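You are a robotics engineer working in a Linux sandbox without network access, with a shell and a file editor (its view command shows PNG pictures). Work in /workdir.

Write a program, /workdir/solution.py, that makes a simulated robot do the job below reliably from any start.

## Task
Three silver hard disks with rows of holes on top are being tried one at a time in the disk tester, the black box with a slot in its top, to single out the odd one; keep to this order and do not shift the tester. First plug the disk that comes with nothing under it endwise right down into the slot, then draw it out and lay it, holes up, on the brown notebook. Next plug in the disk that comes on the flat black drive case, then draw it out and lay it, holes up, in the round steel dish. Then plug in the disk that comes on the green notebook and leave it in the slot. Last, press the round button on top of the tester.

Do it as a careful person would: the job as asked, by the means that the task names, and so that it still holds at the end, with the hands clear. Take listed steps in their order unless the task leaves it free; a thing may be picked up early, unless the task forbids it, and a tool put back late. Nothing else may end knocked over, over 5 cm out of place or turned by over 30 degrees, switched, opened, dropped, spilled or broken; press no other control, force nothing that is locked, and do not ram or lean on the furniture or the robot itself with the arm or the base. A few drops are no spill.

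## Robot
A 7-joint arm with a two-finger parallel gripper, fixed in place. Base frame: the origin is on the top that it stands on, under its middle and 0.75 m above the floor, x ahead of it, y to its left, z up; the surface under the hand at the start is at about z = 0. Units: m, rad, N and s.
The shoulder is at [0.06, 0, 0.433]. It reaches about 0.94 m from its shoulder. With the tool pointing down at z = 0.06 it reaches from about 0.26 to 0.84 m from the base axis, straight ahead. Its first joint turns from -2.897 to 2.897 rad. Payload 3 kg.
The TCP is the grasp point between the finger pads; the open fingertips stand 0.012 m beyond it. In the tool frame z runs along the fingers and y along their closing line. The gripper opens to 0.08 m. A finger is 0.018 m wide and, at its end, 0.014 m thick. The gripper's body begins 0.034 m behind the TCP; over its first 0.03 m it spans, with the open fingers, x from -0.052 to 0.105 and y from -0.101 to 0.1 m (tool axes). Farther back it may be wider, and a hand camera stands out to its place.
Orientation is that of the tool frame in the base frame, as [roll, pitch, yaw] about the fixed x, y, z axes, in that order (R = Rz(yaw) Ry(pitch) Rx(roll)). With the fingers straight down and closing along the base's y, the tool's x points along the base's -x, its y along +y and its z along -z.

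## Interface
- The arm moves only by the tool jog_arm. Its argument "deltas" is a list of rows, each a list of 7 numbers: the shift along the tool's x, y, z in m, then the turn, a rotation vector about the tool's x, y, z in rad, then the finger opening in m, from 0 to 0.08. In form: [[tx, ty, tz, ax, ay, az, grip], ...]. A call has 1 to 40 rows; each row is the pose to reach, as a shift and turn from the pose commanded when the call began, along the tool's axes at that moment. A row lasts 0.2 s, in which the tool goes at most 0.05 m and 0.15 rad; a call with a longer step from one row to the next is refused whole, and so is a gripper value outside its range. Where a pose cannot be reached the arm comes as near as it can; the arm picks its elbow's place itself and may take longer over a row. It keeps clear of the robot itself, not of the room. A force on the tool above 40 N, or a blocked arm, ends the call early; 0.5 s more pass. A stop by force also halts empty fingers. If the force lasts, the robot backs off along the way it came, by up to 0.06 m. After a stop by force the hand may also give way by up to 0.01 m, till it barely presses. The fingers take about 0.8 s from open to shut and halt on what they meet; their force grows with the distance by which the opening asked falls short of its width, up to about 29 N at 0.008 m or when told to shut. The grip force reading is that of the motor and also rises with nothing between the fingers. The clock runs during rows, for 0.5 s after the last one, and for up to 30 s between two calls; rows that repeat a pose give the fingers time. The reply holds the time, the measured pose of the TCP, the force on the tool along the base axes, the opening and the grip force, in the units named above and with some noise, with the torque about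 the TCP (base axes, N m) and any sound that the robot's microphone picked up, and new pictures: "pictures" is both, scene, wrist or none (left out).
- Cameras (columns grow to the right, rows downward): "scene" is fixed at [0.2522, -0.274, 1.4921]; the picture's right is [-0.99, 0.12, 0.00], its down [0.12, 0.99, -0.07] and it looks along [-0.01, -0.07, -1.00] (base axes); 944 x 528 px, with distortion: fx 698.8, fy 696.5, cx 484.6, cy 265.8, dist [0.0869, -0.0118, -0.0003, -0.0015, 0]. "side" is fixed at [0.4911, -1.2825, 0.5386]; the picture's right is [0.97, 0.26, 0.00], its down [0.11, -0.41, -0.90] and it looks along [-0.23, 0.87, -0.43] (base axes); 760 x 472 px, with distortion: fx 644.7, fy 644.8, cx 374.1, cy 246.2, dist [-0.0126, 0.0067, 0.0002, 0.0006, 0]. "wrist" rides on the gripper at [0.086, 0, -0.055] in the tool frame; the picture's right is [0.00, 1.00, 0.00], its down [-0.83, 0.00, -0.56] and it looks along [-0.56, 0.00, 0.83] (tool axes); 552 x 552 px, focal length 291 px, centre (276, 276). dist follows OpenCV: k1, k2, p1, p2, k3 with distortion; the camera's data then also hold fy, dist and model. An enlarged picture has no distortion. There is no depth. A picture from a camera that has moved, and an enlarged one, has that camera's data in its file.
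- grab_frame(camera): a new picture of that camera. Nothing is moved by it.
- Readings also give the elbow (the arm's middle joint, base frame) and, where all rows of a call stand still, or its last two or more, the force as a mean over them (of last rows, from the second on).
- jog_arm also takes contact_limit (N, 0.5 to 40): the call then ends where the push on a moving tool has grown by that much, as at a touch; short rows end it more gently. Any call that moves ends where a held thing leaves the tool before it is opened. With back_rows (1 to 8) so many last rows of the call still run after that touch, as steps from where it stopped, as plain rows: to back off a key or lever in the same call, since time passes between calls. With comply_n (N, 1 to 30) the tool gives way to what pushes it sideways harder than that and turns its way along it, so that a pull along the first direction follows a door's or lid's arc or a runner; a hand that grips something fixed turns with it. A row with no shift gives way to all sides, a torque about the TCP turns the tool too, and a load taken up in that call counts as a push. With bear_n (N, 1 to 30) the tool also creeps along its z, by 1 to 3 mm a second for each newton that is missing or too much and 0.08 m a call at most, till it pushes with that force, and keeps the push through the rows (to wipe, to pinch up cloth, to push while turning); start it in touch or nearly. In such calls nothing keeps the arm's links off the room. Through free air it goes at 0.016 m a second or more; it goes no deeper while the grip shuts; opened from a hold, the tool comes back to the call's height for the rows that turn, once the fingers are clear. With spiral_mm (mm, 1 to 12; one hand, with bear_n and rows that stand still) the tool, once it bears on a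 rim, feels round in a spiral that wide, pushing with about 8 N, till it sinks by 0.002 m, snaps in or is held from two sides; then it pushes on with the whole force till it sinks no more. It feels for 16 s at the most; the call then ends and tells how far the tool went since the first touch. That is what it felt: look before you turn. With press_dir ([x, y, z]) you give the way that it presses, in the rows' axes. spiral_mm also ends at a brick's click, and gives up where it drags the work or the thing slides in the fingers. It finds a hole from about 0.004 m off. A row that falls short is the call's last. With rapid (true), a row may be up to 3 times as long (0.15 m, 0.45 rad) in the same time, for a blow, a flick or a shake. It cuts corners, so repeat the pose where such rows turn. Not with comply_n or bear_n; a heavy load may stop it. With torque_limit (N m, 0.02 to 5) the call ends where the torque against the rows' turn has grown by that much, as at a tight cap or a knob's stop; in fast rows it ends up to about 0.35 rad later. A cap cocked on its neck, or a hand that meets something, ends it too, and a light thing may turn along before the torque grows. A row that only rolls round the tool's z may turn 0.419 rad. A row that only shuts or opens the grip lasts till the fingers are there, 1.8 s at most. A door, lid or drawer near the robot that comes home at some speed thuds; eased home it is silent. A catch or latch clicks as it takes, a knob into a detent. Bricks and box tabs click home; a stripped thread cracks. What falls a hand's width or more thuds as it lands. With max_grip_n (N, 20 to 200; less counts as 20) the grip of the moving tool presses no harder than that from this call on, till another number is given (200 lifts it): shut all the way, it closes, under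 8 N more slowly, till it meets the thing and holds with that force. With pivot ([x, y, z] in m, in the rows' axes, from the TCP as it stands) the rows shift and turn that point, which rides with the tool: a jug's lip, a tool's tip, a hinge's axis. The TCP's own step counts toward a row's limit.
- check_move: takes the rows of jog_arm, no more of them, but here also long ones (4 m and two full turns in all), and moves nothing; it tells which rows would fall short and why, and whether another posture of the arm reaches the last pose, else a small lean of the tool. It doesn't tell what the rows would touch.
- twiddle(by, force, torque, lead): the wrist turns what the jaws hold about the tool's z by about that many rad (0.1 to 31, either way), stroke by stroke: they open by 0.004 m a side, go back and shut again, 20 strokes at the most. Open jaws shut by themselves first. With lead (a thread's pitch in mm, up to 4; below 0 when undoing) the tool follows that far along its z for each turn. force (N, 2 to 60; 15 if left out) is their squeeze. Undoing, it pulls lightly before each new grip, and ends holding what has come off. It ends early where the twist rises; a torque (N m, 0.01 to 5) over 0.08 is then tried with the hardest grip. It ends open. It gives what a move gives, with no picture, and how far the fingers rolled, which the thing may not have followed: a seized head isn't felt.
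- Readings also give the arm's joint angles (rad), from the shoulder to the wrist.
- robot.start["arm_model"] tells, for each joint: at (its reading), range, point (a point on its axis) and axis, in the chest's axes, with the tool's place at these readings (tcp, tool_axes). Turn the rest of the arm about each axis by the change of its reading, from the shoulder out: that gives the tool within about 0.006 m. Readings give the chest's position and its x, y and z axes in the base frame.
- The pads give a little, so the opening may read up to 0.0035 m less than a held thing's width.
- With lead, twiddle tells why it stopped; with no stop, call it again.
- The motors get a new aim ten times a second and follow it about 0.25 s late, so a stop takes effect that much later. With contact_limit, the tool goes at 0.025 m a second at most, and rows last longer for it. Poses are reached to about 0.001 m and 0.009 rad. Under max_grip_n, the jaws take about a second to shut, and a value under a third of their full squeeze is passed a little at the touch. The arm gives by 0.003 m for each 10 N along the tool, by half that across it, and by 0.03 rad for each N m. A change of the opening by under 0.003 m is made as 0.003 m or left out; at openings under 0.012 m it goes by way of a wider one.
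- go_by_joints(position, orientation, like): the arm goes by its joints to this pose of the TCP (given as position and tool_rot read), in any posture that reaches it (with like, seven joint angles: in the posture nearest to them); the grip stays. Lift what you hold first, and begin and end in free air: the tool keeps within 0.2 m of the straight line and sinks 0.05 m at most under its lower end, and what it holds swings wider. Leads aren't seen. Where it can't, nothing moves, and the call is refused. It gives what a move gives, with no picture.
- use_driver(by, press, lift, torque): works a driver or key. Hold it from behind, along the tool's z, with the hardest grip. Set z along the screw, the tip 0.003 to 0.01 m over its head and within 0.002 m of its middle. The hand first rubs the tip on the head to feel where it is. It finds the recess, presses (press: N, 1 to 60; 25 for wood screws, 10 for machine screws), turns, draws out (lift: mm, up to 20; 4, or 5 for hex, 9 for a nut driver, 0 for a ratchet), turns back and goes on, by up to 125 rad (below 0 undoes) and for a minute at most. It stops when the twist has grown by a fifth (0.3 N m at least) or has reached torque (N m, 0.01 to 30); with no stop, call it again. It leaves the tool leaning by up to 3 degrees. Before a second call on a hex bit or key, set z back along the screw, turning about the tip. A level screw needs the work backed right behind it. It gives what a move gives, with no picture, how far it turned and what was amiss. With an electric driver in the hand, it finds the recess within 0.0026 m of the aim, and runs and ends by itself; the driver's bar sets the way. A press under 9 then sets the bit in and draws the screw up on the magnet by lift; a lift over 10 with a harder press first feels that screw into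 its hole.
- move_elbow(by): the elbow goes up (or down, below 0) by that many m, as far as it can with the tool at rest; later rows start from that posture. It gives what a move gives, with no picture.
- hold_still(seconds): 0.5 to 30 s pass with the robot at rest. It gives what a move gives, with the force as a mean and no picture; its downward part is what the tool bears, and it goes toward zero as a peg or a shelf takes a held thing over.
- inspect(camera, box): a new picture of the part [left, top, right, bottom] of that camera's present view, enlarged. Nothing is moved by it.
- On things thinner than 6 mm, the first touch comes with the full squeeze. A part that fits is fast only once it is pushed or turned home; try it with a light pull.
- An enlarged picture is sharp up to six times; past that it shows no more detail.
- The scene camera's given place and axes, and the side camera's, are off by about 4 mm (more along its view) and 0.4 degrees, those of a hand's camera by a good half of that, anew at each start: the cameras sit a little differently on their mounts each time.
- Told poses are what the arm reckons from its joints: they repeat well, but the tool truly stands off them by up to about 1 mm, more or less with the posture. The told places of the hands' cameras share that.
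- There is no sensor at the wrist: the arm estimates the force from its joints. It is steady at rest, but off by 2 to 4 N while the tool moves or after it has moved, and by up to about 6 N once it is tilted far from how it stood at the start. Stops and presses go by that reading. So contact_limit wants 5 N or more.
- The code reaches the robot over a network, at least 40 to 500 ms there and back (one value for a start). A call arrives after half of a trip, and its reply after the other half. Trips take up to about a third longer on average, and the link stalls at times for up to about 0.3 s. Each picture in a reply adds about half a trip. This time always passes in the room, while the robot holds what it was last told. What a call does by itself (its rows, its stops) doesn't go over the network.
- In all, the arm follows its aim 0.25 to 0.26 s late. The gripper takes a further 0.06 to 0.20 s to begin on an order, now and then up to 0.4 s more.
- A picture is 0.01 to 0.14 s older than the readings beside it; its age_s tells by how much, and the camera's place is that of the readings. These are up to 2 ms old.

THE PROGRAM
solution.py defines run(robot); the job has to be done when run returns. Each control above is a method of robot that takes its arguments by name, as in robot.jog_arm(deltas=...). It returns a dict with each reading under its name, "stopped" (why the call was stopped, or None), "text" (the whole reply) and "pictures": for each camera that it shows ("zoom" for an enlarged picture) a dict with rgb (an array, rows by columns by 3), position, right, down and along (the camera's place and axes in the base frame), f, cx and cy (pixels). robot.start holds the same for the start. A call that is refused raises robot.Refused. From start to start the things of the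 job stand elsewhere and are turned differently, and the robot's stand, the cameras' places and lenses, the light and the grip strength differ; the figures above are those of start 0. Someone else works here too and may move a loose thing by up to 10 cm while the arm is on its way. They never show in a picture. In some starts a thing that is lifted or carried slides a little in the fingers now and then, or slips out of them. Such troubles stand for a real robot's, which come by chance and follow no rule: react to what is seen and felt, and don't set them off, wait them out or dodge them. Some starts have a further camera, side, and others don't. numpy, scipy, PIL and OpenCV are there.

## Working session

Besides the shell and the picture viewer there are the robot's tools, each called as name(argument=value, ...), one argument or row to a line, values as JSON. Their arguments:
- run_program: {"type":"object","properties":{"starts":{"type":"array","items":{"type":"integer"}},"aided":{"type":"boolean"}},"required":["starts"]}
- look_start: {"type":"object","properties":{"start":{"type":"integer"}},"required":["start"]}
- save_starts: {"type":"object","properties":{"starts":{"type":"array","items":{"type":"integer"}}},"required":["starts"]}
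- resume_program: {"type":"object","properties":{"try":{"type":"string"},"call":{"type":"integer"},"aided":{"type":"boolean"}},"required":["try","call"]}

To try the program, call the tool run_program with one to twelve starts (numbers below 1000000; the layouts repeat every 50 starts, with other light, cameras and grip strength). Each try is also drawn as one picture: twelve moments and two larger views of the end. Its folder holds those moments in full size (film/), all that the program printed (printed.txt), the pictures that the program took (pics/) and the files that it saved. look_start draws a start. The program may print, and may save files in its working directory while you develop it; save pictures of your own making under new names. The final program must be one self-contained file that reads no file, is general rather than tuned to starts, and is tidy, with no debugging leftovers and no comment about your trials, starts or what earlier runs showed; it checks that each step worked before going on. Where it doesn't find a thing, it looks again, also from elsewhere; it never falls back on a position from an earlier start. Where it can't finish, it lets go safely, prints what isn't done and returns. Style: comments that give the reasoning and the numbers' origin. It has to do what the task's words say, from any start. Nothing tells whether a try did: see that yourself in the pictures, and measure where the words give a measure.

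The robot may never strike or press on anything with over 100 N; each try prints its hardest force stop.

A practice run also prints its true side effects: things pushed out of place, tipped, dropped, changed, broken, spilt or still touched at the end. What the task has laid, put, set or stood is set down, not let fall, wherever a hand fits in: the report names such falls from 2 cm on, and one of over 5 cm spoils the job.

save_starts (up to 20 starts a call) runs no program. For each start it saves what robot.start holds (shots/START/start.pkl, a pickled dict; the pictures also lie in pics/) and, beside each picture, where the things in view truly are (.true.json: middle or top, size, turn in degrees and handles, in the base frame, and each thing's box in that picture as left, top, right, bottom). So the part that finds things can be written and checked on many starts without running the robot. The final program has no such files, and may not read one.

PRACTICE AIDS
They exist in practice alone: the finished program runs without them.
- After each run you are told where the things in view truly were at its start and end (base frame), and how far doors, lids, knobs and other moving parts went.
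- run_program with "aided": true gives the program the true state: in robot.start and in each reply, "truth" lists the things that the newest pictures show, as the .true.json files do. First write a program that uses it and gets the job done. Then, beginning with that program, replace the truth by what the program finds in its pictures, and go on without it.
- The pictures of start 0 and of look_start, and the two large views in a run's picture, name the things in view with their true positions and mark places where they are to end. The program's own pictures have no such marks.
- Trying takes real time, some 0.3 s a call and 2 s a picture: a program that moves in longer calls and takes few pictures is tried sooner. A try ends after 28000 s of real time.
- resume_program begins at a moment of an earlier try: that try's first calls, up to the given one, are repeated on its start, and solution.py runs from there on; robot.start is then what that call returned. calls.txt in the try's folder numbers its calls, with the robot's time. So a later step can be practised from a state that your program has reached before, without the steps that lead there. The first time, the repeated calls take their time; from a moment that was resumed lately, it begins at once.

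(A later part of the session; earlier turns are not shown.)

```bash
cd /workdir/dev; sed -n 420,745p parts/60_job.py
```

```text
            flat = pose(levelled(disk.pose, rest)[:3, :3], [*(foot + crest[2] / 2 * ahead)[:2], rest[2, 3]])
            # Pushed 35 mm past its foot, it is far beyond its balance.
            options.append((flat, crest - 0.035 * ahead - 0.01 * Z, ((foot - crest) @ ahead + 0.07) * ahead))
        for k in np.argsort(self.remoteness(flat, boxes, np.array([option[0][:3, 3] for option in options]))):
            flat, point, way = options[k]
            path = self.stroke([point], [way])
            if path:
                break
        else:
            raise Trouble(f"there is no room to reach {disk.name}")
        self.withdraw()
        self.arm.fingers(SHUT)
        self.travel(path, disk)
        if not self.arm.lower(path[1], TOUCH + 2, 0.004):
            self.arm.lower(path[2], TOUCH + 2, 0.004)
        return flat

    def make_room(self, disk):
        """Shift a disk that allows no grip, once a close look at its face has borne out where it is."""
        place, standing = disk.pose[:3, 3], abs(disk.pose[2, 2]) < 0.45
        facing = np.arctan2(disk.pose[0, 2], -disk.pose[1, 2]) + np.radians([0, -25, 25, 180, 155, 205])
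        if self.visit(aslant(place, facing) if standing else overhead(place)) and self.sight(disk, self.look()) > 0.01:
            return
        try:
            disk.pose = self.tip_over(disk) if standing else self.drag(disk)
        finally:
            disk.lost, self.blocked = True, []
        self.rise()
        self.arm.fingers(OPEN)
        self.relocate(disk)

    def reach_round(self, disk, chosen):
        """Bring the open fingers round a disk, looking at it at each stage; tell whether it stayed put."""
        distance, angle = apart(self.arm.tool, disk.pose @ chosen)
        if not self.in_slot(disk) or distance > 0.01 or angle > 0.1:  # else they are still round it
            self.travel(self.approach(disk.pose @ chosen), disk)
            if self.sight(disk, self.look()) > 0.02:
                return False
            self.arm.move(self.above(disk.pose @ chosen, 0.03))
            if self.sight(disk, self.look()) > 0.006:
                return False
            goal = disk.pose @ chosen
            self.arm.move(self.above(goal, 0.025), within=0.001)
            if self.arm.lower(goal, TOUCH + 2, 0.004, 0.003):
                if self.arm.tool[2, 3] > goal[2, 3] + 0.003:
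                    if self.sight(disk, self.look()) < 0.004:
                        self.blocked.append(chosen)
                    raise Trouble(f"something is in the way of the fingers at {disk.name}")
                self.arm.lift(0.001)
        return self.sight(disk, self.look()) < 0.005

    def pick(self, disk, wanted):
        for _ in range(12):
            chosen = self.choose_grip(disk, wanted)
            if chosen is None:
                self.make_room(disk)
            elif self.reach_round(disk, chosen):
                break
        else:
            raise Trouble(f"{disk.name} cannot be taken")
        self.arm.fingers(SHUT)
        if not 0.066 < self.arm.opening < 0.075:
            raise Trouble(f"the fingers did not close on {disk.name}")
        self.arm.holding, self.blocked = True, []
        self.held, self.in_hand = disk, inv(self.arm.tool) @ disk.pose
        self.in_hand[1, 3] = 0  # the fingers have centred it
        disk.laid = False
        self.rise()
        self.look()

    def release(self):
        self.held = None
        self.arm.fingers(OPEN)

    def set_down(self, goal):
        """From above goal, lower the held disk until it is borne there, and let go once it sits straight."""
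        for _ in range(4):
            self.look()
            aim = goal @ inv(self.in_hand)
            borne = self.arm.feel_down(aim, 0.01, 0.002)
            self.look()
            # A standing disk topples at 0.1 rad.
            if lean(self.held.pose, goal) < (0.03 if lean(goal, UPRIGHT) < 0.1 else 0.06):
                if not borne or abs(self.held.pose[2, 3] - goal[2, 3]) > 0.006:
                    self.supports.append((level(*goal[:2, 3], 0, 0), [-0.03, -0.03, 0], [0.03, 0.03, 0.001]))
                    raise Trouble(f"{self.held.name} is not borne where it should be")
                self.held.pose = self.held.settled(self.held.pose)
                return self.release()
            self.arm.lift(0.015)
        raise Trouble(f"{self.held.name} keeps turning in the fingers")

    def spots(self):
        """Three places on the bare bench that have most room round them. A disk that slips may tumble
        17 cm, so tall things, among which it would be hard to get at, and the bench's edge count most."""
        local = np.array([[x, y, 0.005] for x in np.arange(-0.15, 0.2, 0.02) for y in np.arange(-0.44, -0.12, 0.02)])
        grid, boxes, spots = apply(self.bench, local)[:, None], self.room() + self.loose(), []
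        tall = [box for box in boxes if box[2][2] > 0.03]
        room = np.min([2.5 * gaps(grid, boxes), gaps(grid, tall), local[:, 1] - FRONT_EDGE - 0.05], axis=0)
        for _ in range(3):
            best = local[room.argmax()]
            spots.append(at_height(self.bench @ shift(best), 0))
            room[np.linalg.norm(local - best, axis=1) < 0.09] = -1
        return spots

    def put_aside(self, wanted):
        """Stand the held disk on a free spot, ready for the wanted grip. If the present grip does not
        allow that, lay it there, ready for a grip that does."""
        boxes, options = self.room() + self.loose(), []
        for rest, following in ((UPRIGHT, wanted), (HOLES_UP, FLAT_GRIP), (HOLES_DOWN, BACK_GRIP)):
            for spot in self.spots():
                for goal in (spot @ turn(yaw * Z) @ rest for yaw in YAWS):
                    aim = goal @ inv(self.in_hand)
                    if aim[2, 2] < -0.3 and self.clear_of(apply(raised(goal, 0.001), box_points(*DISK_BOX, 0.01)), boxes):
                        cost, joints = self.plan([raised(aim, 0.065), aim])
                        if joints is not None:
                            options.append((cost + self.plan(self.approach(goal @ following), now=joints)[0], goal))
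                cost, goal = min(options, key=lambda option: option[0], default=(np.inf, None))
                if cost < 6:
                    break
            if np.isfinite(cost):
                aim = goal @ inv(self.in_hand)
                self.travel([raised(aim, 0.065), aim])
                return self.set_down(goal)
        raise Trouble(f"there is no room to put {self.held.name} aside")

    def obtain(self, disk, wanted):
        """Get a disk into the wanted grip, however it lies now."""
        for _ in range(4):
            self.pick(disk, wanted)
            distance, angle = apart(inv(self.in_hand), wanted)
            if distance < 0.01 and angle < 0.2:
                return
            self.put_aside(wanted)
        raise Trouble(f"{disk.name} does not come into the right grip")

    def touch(self, path, *but):
        """Shut the fingers and bring their tips from the path's first pose down on something at its second.
        Gives the force reading in free air."""
        self.withdraw()
        self.arm.fingers(SHUT)
        self.travel(path, *but)
        free, self.arm.clicked = self.arm.push, False
        if not self.arm.feel_down(path[1], 0.006, 0.0015) or self.arm.tool[2, 3] > path[1][2, 3] + 0.008:
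            raise Trouble("the fingertips did not meet what was seen")
        return free

    def press(self, point, force, degrees, height):
        """Press straight down on a point of the tester, coming from height above it. The tool leans
        toward the front by degrees, which keeps the hand off the shelf and off a plugged disk."""
        aim = fingertips(point, self.tester.pose[:3, 1], degrees)
        free = self.touch([raised(aim, height), aim], *self.disks)
        if not self.arm.clicked:
            self.arm.bear(force, free)
        self.arm.move(raised(aim, height))
        self.arm.move(self.in_front(self.arm.tool))
        self.arm.fingers(OPEN)

    # ------------------------------------------------------------ the steps

    def insert(self):
        """Push the held disk down into the slot and let go. The slot leaves 1 mm to spare, so disk and
        slot are measured in one picture, in which the camera's errors cancel."""
        def aim():
            return self.tester.pose @ SEATED @ inv(self.in_hand)

        for _ in range(3):
            self.travel([self.in_front(raised(aim(), OVER_SLOT + 0.01)), raised(aim(), OVER_SLOT), aim()], self.tester)
            if self.sight(self.tester, self.look()) < 0.025:
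                break
        # The disk must not hide the slot, so that is looked at from in front: at first from where a disk
        # that slips would fall toward the open bench, and after a miss from nearer by.
        for back, nudge in ((0.045, 0.0), (0.02, 0.0), (0.02, 0.0005), (0.02, -0.0005)):
            self.arm.move(self.in_front(raised(aim(), OVER_SLOT), back))
            self.sight(self.tester, self.look())
            self.arm.move(self.in_front(raised(aim(), OVER_SLOT - 0.005), nudge), 0.01, within=0.0003)
            free = self.arm.push
            self.arm.lower(at_height(self.arm.tool, aim()[2, 3] - 0.002), TOUCH + 3, 0.003, 0.01)
            # It meets its connector 4 mm short of home, and goes in at about 15 N.
            if self.arm.tool[2, 3] < aim()[2, 3] + 0.008:
                self.arm.bear(20, free)
                self.look()
                return self.release()
            self.arm.move(at_height(self.arm.tool, aim()[2, 3] + OVER_SLOT), 0.005)
            self.look()
        raise Trouble(f"{self.held.name} does not go into the slot")

    def proud(self, disk):
        """How far a disk in the slot is seen to stand above its seat."""
        self.sight(disk, self.look())
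        if not self.in_slot(disk):
            raise Trouble(f"{disk.name} is not in the slot")
        return disk.pose[2, 3] - (self.tester.pose @ SEATED)[2, 3]

    def plug(self, disk):
        self.obtain(disk, END_GRIP)
        self.insert()
        if self.proud(disk) > 0.0018:
            # A weak grip slips before the connector gives, so push on the disk's end.
            self.press(apply(disk.pose, [0, -HALF_LENGTH, -THICK / 2]), 25, 28, 0.01)
            self.travel(self.approach(disk.pose @ END_GRIP), disk)
            self.arm.move(disk.pose @ END_GRIP, 0.01)
            if self.proud(disk) > 0.0028:
                raise Trouble(f"{disk.name} does not go right down")

    def lies_on(self, disk, target):
        """Whether a disk is seen to lie, holes up, on the notebook or in the dish."""
        if not disk.laid:
            return False
        options = [level(*disk.pose[:3, 3] + 0.085 * Z, yaw) @ FLAT_GRIP for yaw in yaw_of(disk.pose) + YAWS]
        self.travel([min(options, key=lambda T: self.plan([T])[0])])
        view = self.look()
        self.sight(disk, view)
        view.hide(disk.pose, DISK_BOX)
        self.sight(target, view)
        height = disk.pose[2, 3] - THICK - target.seat
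        return beside(disk.pose, target.pose) < target.leeway and lean(disk.pose, HOLES_UP) < 0.2 and abs(height) < 0.008

    def place_on(self, target):
        """The handiest pose for the held disk in the middle of the target; along the notebook if it can be."""
        def cost(goal):
            aim = goal @ inv(self.in_hand)
            askew = abs(goal[:3, 0] @ target.pose[:3, 1]) if target is self.notebook else 0
            return self.plan([raised(aim, OVER_PLACE), aim])[0] + askew

        # With its tab, the disk's middle lies 3 mm behind that of its face.
        return min((target.pose @ level(0, 0, target.seat, yaw) @ shift(0.003 * Y) @ HOLES_UP for yaw in YAWS), key=cost)

    def lay(self, disk, target):
        if self.lies_on(disk, target):
            return
        self.obtain(disk, FLAT_GRIP)
        for _ in range(3):
            # From right above, the disk hides the target, so it is looked at from one side first.
            goal = self.place_on(target)
            asides = [goal @ shift([side * 0.11, back, 0.1]) @ inv(self.in_hand) for side in (1, -1) for back in (-0.03, -0.07)]
            self.travel([min(asides, key=lambda T: self.plan([T])[0])])
            if self.sight(target, self.look()) > 0.03:
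                continue
            goal = self.place_on(target)
            aim = goal @ inv(self.in_hand)
            self.travel([raised(aim, OVER_PLACE), aim])
            self.arm.move(raised(aim, 0.035))
            # The dish is wide enough to show round the disk, and must not be met by its rim.
            if target is self.notebook or self.sight(target, self.look()) < 0.01:
                self.set_down(shift([*(target.pose[:2, 3] - apply(goal, -0.003 * Y)[:2]), 0]) @ goal)
                disk.laid = True
                break
        if not self.lies_on(disk, target):
            raise Trouble(f"{disk.name} does not lie right on {target.name}")

    def push_button(self):
        view = self.view_tester()
        view.hide(self.disks[2].pose, (DISK_BOX[0], [0.036, SLOT_FLOOR + HALF_LENGTH - TESTER_TOP, 0]))
        self.sight(self.tester, view)
        self.press(apply(self.tester.pose, BUTTON), 22, 35, 0.03)
        if not self.arm.clicked:
            raise Trouble("the button did not click")

    # ------------------------------------------------------------ when something goes wrong

    def free_hand(self):
        """End with open, empty fingers; a held disk is set down first."""
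        if self.held and not self.arm.holding:
            self.held.pose, self.held.lost, self.held = self.arm.tool @ self.in_hand, True, None
        if self.held:
            try:
                self.put_aside(END_GRIP if apart(inv(self.in_hand), END_GRIP)[1] < 0.5 else FLAT_GRIP)
            except Dropped:
                return self.free_hand()
            except Trouble:
                self.arm.holding = False
                self.arm.lower(at_height(self.arm.tool, 0.0), TOUCH + 2, 0.004)
                self.held.pose, self.held.lost, self.held = self.arm.tool @ self.in_hand, True, None
        self.arm.fingers(OPEN)
        self.rise()

    def recover(self):
        self.free_hand()
        for thing in self.things:
            if thing.lost and thing.pose is not None:
                self.relocate(thing)

    def persist(self, step, *things):
        """Try a step until it works, looking again after each failure. Tells whether it worked."""
        patience = 24  # a slip is chance and costs little of it; other failures tend to repeat
        while patience > 0:
            try:
                if patience < 24:
                    self.recover()
                step(*things)
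                return True
            except FAILURES as trouble:
                print(f"Trouble: {trouble}.")
                patience -= 1 if isinstance(trouble, Dropped) else 3
        return False

    def stand_clear(self):
        self.free_hand()
        self.withdraw()


def run(robot):
    job = Job(robot)
    first, second, third = job.disks
    steps = [("find the things", job.survey),
             ("check the hand camera", job.calibrate),
             ("measure the tester's place", job.register),
             ("plug in the first disk", job.plug, first),
             ("lay it on the brown notebook", job.lay, first, job.notebook),
             ("plug in the second disk", job.plug, second),
             ("lay it in the dish", job.lay, second, job.dish),
             ("plug in the third disk", job.plug, third),
             ("see that the first disk is still on the notebook", job.lay, first, job.notebook),
             ("see that the second disk is still in the dish", job.lay, second, job.dish),
             ("press the button", job.push_button)]
    while steps and job.persist(*steps[0][1:]):
        steps.pop(0)
    try:
        job.stand_clear()
    except FAILURES as trouble:
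        print(f"The hand could not be drawn back: {trouble}.")
    print("Not done: " + "; ".join(step[0] for step in steps) + "." if steps else "The job is done.")
```

```bash
cd /workdir/dev; cat parts/30_shapes.py parts/50_eyes.py
```

```text
# ---------------------------------------------------------------- what the things look like
# An outline is a table of edge samples: point, tangent, normal of the face that carries the edge
# (it is seen only from that side), and shade: 1 if the inside is brighter, -1 if darker, 0 if either.
# All sizes are measured in rectified close-ups of the things.

def edge_path(face, corners, shade=0, step=0.004):
    """Samples along a polyline that runs anticlockwise round an area in the plane z = 0 of face."""
    corners = apply(face, [[x, y, 0] for x, y in corners])
    rows = []
    for a, b in zip(corners, corners[1:]):
        count = max(1, round(np.linalg.norm(b - a) / step))
        rows += [[*(a + (b - a) * (k + 0.5) / count), *unit(b - a), *face[:3, 2], shade] for k in range(count)]
    return np.array(rows)


def edge_rect(face, half_x, half_y, shade=0, step=0.004):
    signs = [(-1, -1), (1, -1), (1, 1), (-1, 1), (-1, -1)]
    return edge_path(face, [(i * half_x, j * half_y) for i, j in signs], shade, step)


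def edge_ring(face, radius, count, shade=0):
    angles = (np.arange(count + 1) + 0.5) * 2 * np.pi / count
    radius /= np.cos(np.pi / count)  # the samples are the middles of the polygon's sides
    return edge_path(face, radius * np.column_stack([np.cos(angles), np.sin(angles)]), shade, step=1)


# The disk's frame: origin in the middle of the face with the holes, z out of that face, y toward
# the connector. The body is 72 x 102 x 10 mm; a small tab sticks out at the other end.
THICK, HALF_LENGTH = 0.010, 0.051
DISK_BOX = [-0.036, -0.061, -THICK], [0.036, HALF_LENGTH, 0]
HOLES = np.array([[x, y, 0] for y in (0.032, 0.012, -0.012, -0.038) for x in (-0.011, 0, 0.011, 0.022)
                  if (x, y) != (0.022, 0.012)])
UNDERSIDE, TAB_END = axes(-X, -Z, [0, 0, -0.0095]), axes(X, -Y, [0, -HALF_LENGTH, 0])
DISK = np.vstack([edge_ring(shift(hole), 0.0035, 8, -1) for hole in HOLES] + [
    edge_rect(np.eye(4), 0.036, HALF_LENGTH),
    edge_path(np.eye(4), [(0.022, -0.052), (0.022, -0.061), (0.032, -0.061), (0.032, -0.052)], 0, 0.003),
    # From the tab's end one sees the bright edge of the bent sheet, and the darker drive 1 mm inside it.
    edge_path(TAB_END, [(0.021, 0), (-0.036, 0), (-0.036, -0.0075)], 1, 0.002),
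    edge_path(TAB_END, [(-0.0353, -0.0075), (-0.0353, -0.0007), (0.021, -0.0007)], 1, 0.002),
    edge_path(TAB_END, [(0.0353, -0.001), (0.0353, -0.0075), (0.036, -0.0075), (0.036, 0)], 1, 0.001),
    edge_path(TAB_END @ shift(-0.001 * Z), [(-0.035, -0.0095), (0.025, -0.0095)]),
    edge_rect(UNDERSIDE, 0.0355, HALF_LENGTH - 0.0005),
    edge_rect(UNDERSIDE, 0.0283, 0.0405, 1, 0.003),  # the white label
    edge_path(axes(-X, -Z), [(-0.032, -0.052), (-0.032, -0.061), (-0.022, -0.061), (-0.022, -0.052)], 1, 0.003)])
# The label's print starts at the tab's end, here, and leaves the other end blank.
PRINT = np.array([[x, y, -0.0095] for x in np.linspace(-0.022, 0.022, 23) for y in np.linspace(-0.034, -0.018, 9)])
# Rectangles that give a disk away however it leans, as (pose of the middle, half sides): the label,
# the whole face, and the one that the outer holes span.
PATCHES = [(UNDERSIDE, 0.0283, 0.0405), (np.eye(4), 0.036, HALF_LENGTH)]
DOTS = [(shift([0.0055, -0.003, 0]), 0.0165, 0.035)]
# How a disk can rest on a level surface, as its pose over the middle of its footprint.
HOLES_UP = shift(THICK * Z)
HOLES_DOWN = turn(np.pi * Y)
UPRIGHT = axes(X, Y, [0, THICK / 2, HALF_LENGTH])
ON_SIDE = [axes(side * Z, Y, [0, THICK / 2, 0.036]) for side in (1, -1)]
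# The narrow face that a standing disk turns upward, with the ways of resting that show it.
CRESTS = [(edge_rect(shift(2 * HALF_LENGTH * Z), 0.036, THICK / 2, 0, 0.002), [UPRIGHT]),
          (edge_rect(shift(0.072 * Z), HALF_LENGTH, THICK / 2, 1, 0.002), ON_SIDE)]

# The tester's frame: origin on the bench under the slot's middle, x along the slot, y away from the button.
TESTER_TOP, SLOT_FLOOR = 0.055, 0.020
TESTER_BOX = [-0.06, -0.055, 0], [0.06, 0.035, TESTER_TOP]
BUTTON = np.array([0.035, -0.032, 0.056])
TESTER = np.vstack([edge_rect(shift(TESTER_TOP * Z), 0.0375, 0.006, -1, 0.002),
                    edge_rect(shift([0, -0.01, TESTER_TOP - 0.003]), 0.0595, 0.0445, 0, 0.006),  # under the bevel
                    edge_ring(shift(BUTTON), 0.0078, 16, 1)])

# The brown notebook has a blue stripe, 18 mm wide, across one end.
NOTEBOOK_TOP = 0.008
NOTEBOOK = np.vstack([edge_rect(shift(NOTEBOOK_TOP * Z), 0.05, 0.075),
                      edge_path(shift(NOTEBOOK_TOP * Z), [(-0.05, -0.057), (0.05, -0.057)])])

# The dish shows its rim and the edge of its floor. A level disk meets its sloping wall at DISK_SEAT.
DISH_RIM, DISH_RADIUS, DISK_SEAT = 0.042, 0.075, 0.022
DISH = np.vstack([edge_ring(shift(DISH_RIM * Z), DISH_RADIUS, 100), edge_ring(shift(0.0135 * Z), 0.0635, 60)])


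class Thing:
    """One of the things of the job: its looks, how it may rest, and where it was last seen."""
    rests, turns = [np.eye(4)], 72
    spread = 0.005, 0.005, 0.002, 0.004, 0.004, 0.04  # it stands level on the bench
    least = 0.6  # seen from near by, chance edges score up to about 0.4 and the real thing 0.75 or more

    def __init__(self, name):
        self.name, self.pose, self.lost, self.hints = name, None, True, []

    def settled(self, T):
        """The pose T with the noise taken out that the way of resting rules out."""
        return level(*T[:2, 3], T[2, 3].clip(-0.002, 0.002), yaw_of(T))

    def guesses(self, view, middle, half, count):
        """Rough poses within half of middle in which a picture may show the thing."""
        return [T for rest in self.rests for T in view.search(self.outline, rest, middle * [1, 1, 0], half, count, self.turns)]

    def match(self, view, guess, wider=1, floor=-1.0):
        """Score and pose of the best match near a guess; what is lower than floor is hidden."""
        return view.track(self.outline, guess, wider * np.array(self.spread), floor)

    def convincing(self, score, T, view, expected=False):
        """Whether a match in a picture can be believed. expected: it lies where the thing was last seen."""
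        return score >= self.least

    def coloured_right(self, view, T):
        return True

    def boxes(self):
        return [] if self.pose is None else [(self.pose, *self.box)]


class Tester(Thing):
    outline, box = TESTER, TESTER_BOX


class Notebook(Thing):
    outline, box = NOTEBOOK, ([-0.05, -0.075, 0], [0.05, 0.075, NOTEBOOK_TOP])
    least = 0.7  # its two long sides alone make 0.5
    seat, leeway = NOTEBOOK_TOP, 0.025

    def coloured_right(self, view, T):
        """Red over blue is about 4.5 times as high on the cover as on the stripe, under any colour cast."""
        cover, stripe = (view.colour(apply(T, [[x, y, NOTEBOOK_TOP] for x in np.linspace(-0.04, 0.04, 9) for y in ys]))
                         for ys in ((-0.04, 0.0, 0.06), (-0.066,)))
        return cover[0] / cover[2] > 2.5 * stripe[0] / stripe[2]


class Dish(Thing):
    outline, turns = DISH, 1
    least = 0.55
    seat, leeway = DISK_SEAT, 0.015

    def boxes(self):
        """Three boxes, turned against each other, cover the circle."""
        high = np.array([DISH_RADIUS, DISH_RADIUS / 2, DISH_RIM])
        return [(self.pose @ turn(k * np.pi / 3 * Z), high * [-1, -1, 0], high) for k in range(3) if self.pose is not None]


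class Disk(Thing):
    outline, box, turns = DISK, DISK_BOX, 48
    rests = [raised(rest, height) for rest in (HOLES_UP, HOLES_DOWN) for height in (0.002, 0.018)]
    spread = 0.005, 0.005, 0.005, 0.08, 0.08, 0.08  # it may lean on something
    least = 0.66
    laid = False  # whether it was last set down, not let fall, where it belongs

    def guesses(self, view, middle, half, count):
        poses = super().guesses(view, middle, half, count)
        if view.lens is None:  # only the hand camera comes near enough to make out a disk that leans or stands
            poses += [T for T in view.leaning_disks() if beside(T, shift(middle)) < 1.5 * half]
            for (crest, rests), height in product(CRESTS, (0.0, 0.016)):
                for T in view.search(crest, shift(height * Z), middle * [1, 1, 0], half, count, 96):
                    poses += [T @ turn(yaw * Z) @ rest for yaw in (0, np.pi) for rest in rests]
        return poses

    def match(self, view, guess, wider=1, floor=-1.0):
        """From behind, a disk's outline is nearly the same at both ends, and other rectangles resemble it.
        Its label settles both: the printed end has 2.3 to 7 times the contrast of the blank one."""
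        if abs(guess[2, 2]) < 0.01 and floor < 0:  # standing free, it cannot lean
            vertical = np.abs(guess[2, :3])
            wider = wider * np.concatenate([1 - 0.6 * vertical, 0.12 + 0.88 * vertical])
        score, T = super().match(view, guess, wider, floor)
        if view.squareness(T) < -0.3 and floor < 0:
            ratio = view.contrast(apply(T, PRINT), floor) / view.contrast(apply(T @ turn(np.pi * Z), PRINT), floor)
            if ratio < 1 / 1.5:
                ratio, (score, T) = 1 / ratio, super().match(view, T @ turn(np.pi * Z), 1, floor)
            score *= 1 if ratio > 2 else 0.85
        return score, T

    def convincing(self, score, T, view, expected=False):
        """Seen end on, a disk is just a few straight lines, which other things have too, and scores
        from 0.48; so such a match counts only where the disk is expected. Its back is less telling than
        its holes, and a part of it could be the corner of any book."""
        face = view.squareness(T)
        if expected:
            return score >= 0.6 if abs(face) > 0.45 else score >= 0.42 and not self.lost
        holes = apply(T, HOLES)
        shown = view.shows(view.pixels(holes if face > 0 else apply(T, box_points(*DISK_BOX, 0.01)))).mean()
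        return score >= self.least + 0.06 * (face < 0) and abs(face) > 0.3 and shown > 0.65 and holes[:, 2].min() > -0.015

    def boxes(self):
        """A lost disk may be standing anywhere near to where it was last."""
        if self.lost and self.pose is not None:
            return [(level(*self.pose[:2, 3], 0, 0), [-0.08, -0.08, 0], [0.08, 0.08, 0.112])]
        return super().boxes()

    def settled(self, T):
        for rest in (HOLES_UP, HOLES_DOWN, UPRIGHT):
            if lean(T, rest) < 0.035:
                return at_height(levelled(T, rest), max(T[2, 3], rest[2, 3]))  # it cannot be in the bench
        return T


class Eyes:
    """Takes pictures and finds things in them."""

    def __init__(self, arm):
        self.arm = arm
        self.mount = np.eye(4)  # how the hand camera truly sits, against its told place

    def view(self, camera="wrist"):
        picture = self.arm.call("grab_frame", camera=camera)["pictures"][camera]
        if camera != "wrist":
            return View(picture)
        view, inner = View(picture, self.mount), self.arm.opening / 2
        view.hide(self.arm.tool, ([-0.03, -0.1, -0.05], [0.02, 0.1, -0.034]))
        for side in (self.arm.tool, self.arm.tool @ turn(np.pi * Z)):  # each finger, from its pad to its root
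            view.hide(side, ([-0.01, inner, -0.013], [0.01, inner + 0.018, 0.013]),
                      ([-0.013, inner + 0.009, -0.04], [0.013, inner + 0.04, -0.03]))
        return view

    def close_up(self, camera, view, points):
        """An enlarged picture of the part of a fixed camera's view that holds the points."""
        pixels, size = view.pixels(points), np.array(view.free.shape[::-1])
        half = np.clip(0.7 * (np.ptp(pixels, axis=0) / size).max(), 1 / 12, 0.5) * size
        middle = np.clip((pixels.min(0) + pixels.max(0)) / 2, half, size - half)
        box = np.concatenate([middle - half, middle + half]).round().astype(int).tolist()
        return View(self.arm.call("inspect", camera=camera, box=box)["pictures"]["zoom"])

    def matches(self, thing, view, camera, middle, half, count):
        """Up to count places within half of middle where a picture shows something that looks like
        the thing, as (score, pose, view), the best first."""
        guesses = thing.guesses(view, middle, half, count + 3) + thing.hints + ([] if thing.pose is None else [thing.pose])
        guesses = sorted((view.fit(thing.outline, T, thing.spread) for T in guesses), key=lambda guess: -guess[0])
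        # What is seen edge on cannot be judged, but is worth a look in the next pictures.
        thing.hints = [T for score, T in guesses if score > 0.5 and abs(view.squareness(T)) < 0.3][:20] + thing.hints[:40]
        guesses = [T for score, T in guesses if score > 0.25 and thing.coloured_right(view, T)]
        places, near_views = [], []
        # A second pass allows for guesses that are farther off.
        for wider, T in [(1, T) for T in guesses[:6 * count + 4]] + [(3, T) for T in guesses[:3 * count]]:
            # A fixed camera is too far off to tell a thing from chance edges without enlarging it.
            near = view if camera == "wrist" else next((v for P, v in near_views if beside(T, P) < 0.02), None)
            if near is None and len(near_views) < count + 3:
                near = self.close_up(camera, view, apply(T, thing.outline[:, :3]))
                near_views.append((T, near))
            if near is not None:
                score, T = thing.match(near, T, wider)
                if thing.convincing(score, T, near):
                    places = self.distinct(places + [(score, T, near)])
            if len(places) >= count and places[count - 1][0] > 0.8:
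                break
        return places[:count]

    def search(self, thing, view, camera, middle, half, twins=(), count=1):
        """Like matches, but leaving out the other disks, whose last poses are twins. One that is plainly
        in its place is blanked out. Any other may have been knocked or moved, by up to 12 cm, so it
        claims the match that lies most like it did, unless that is a disk which has fallen on top of it."""
        doubtful = []
        for P in twins:
            score, T = view.track(DISK, P, thing.spread) if camera == "wrist" else (0, P)
            if score > 0.7:
                view.hide(T, np.array(DISK_BOX) + [[-0.002], [0.002]])
            elif beside(P, shift(middle)) < 1.5 * half + 0.12:
                doubtful.append(P)
        places = self.matches(thing, view, camera, middle, half, count + len(doubtful))
        for P in doubtful:
            def on_top(T):
                near = camera == "wrist" and np.linalg.norm(view.camera[:3, 3] - T[:3, 3]) < 0.32  # else heights are unsure
                return thing.lost and (lean(T, P) > 0.35 or near and T[2, 3] > P[2, 3] + 0.007)

            alike = [T for _, T, _ in places if beside(T, P) < 0.12 and not on_top(T)]
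            if alike:
                twin = min(alike, key=lambda T: change(P, T))[:3, 3]
                places = [place for place in places  # a second match in line with it is the same disk
                          if np.linalg.norm(view.pixels(place[1][:3, 3]) - view.pixels(twin)) > 0.04 * view.scale(twin)]
        return places[:count]

    @staticmethod
    def distinct(found):
        """Of matches that overlap, keep the best."""
        places = []
        for place in sorted(found, key=lambda place: -place[0]):
            if all(beside(place[1], other[1]) > 0.04 for other in places):
                places.append(place)
        return places

    def calibrate(self, sightings):
        """Find how the hand camera sits from (view, pose) of one disk that lies on the bare bench: the
        mount is right when all views agree on a level disk, and one at about the bench's height."""
        def misses(x):
            mount, disk = motion(x[:6]), level(*x[6:])
            rows = [twist(inv(disk) @ view.told @ mount @ inv(view.camera) @ T) / np.repeat([0.0006, 0.005], 3)
                    for view, T in sightings]
            return np.concatenate(rows + [x[:6] / np.repeat([0.003, 0.005], 3), [(x[8] - THICK) / 0.0007]])

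        T = sightings[0][1]
        best = least_squares(misses, [0] * 6 + [*T[:3, 3], yaw_of(T)], loss="soft_l1", f_scale=2, x_scale=0.002)
        if np.abs(best.fun[:-7]).max() > 5:
            raise Trouble("the views of the disk do not agree")
        self.mount = motion(best.x[:6])
```

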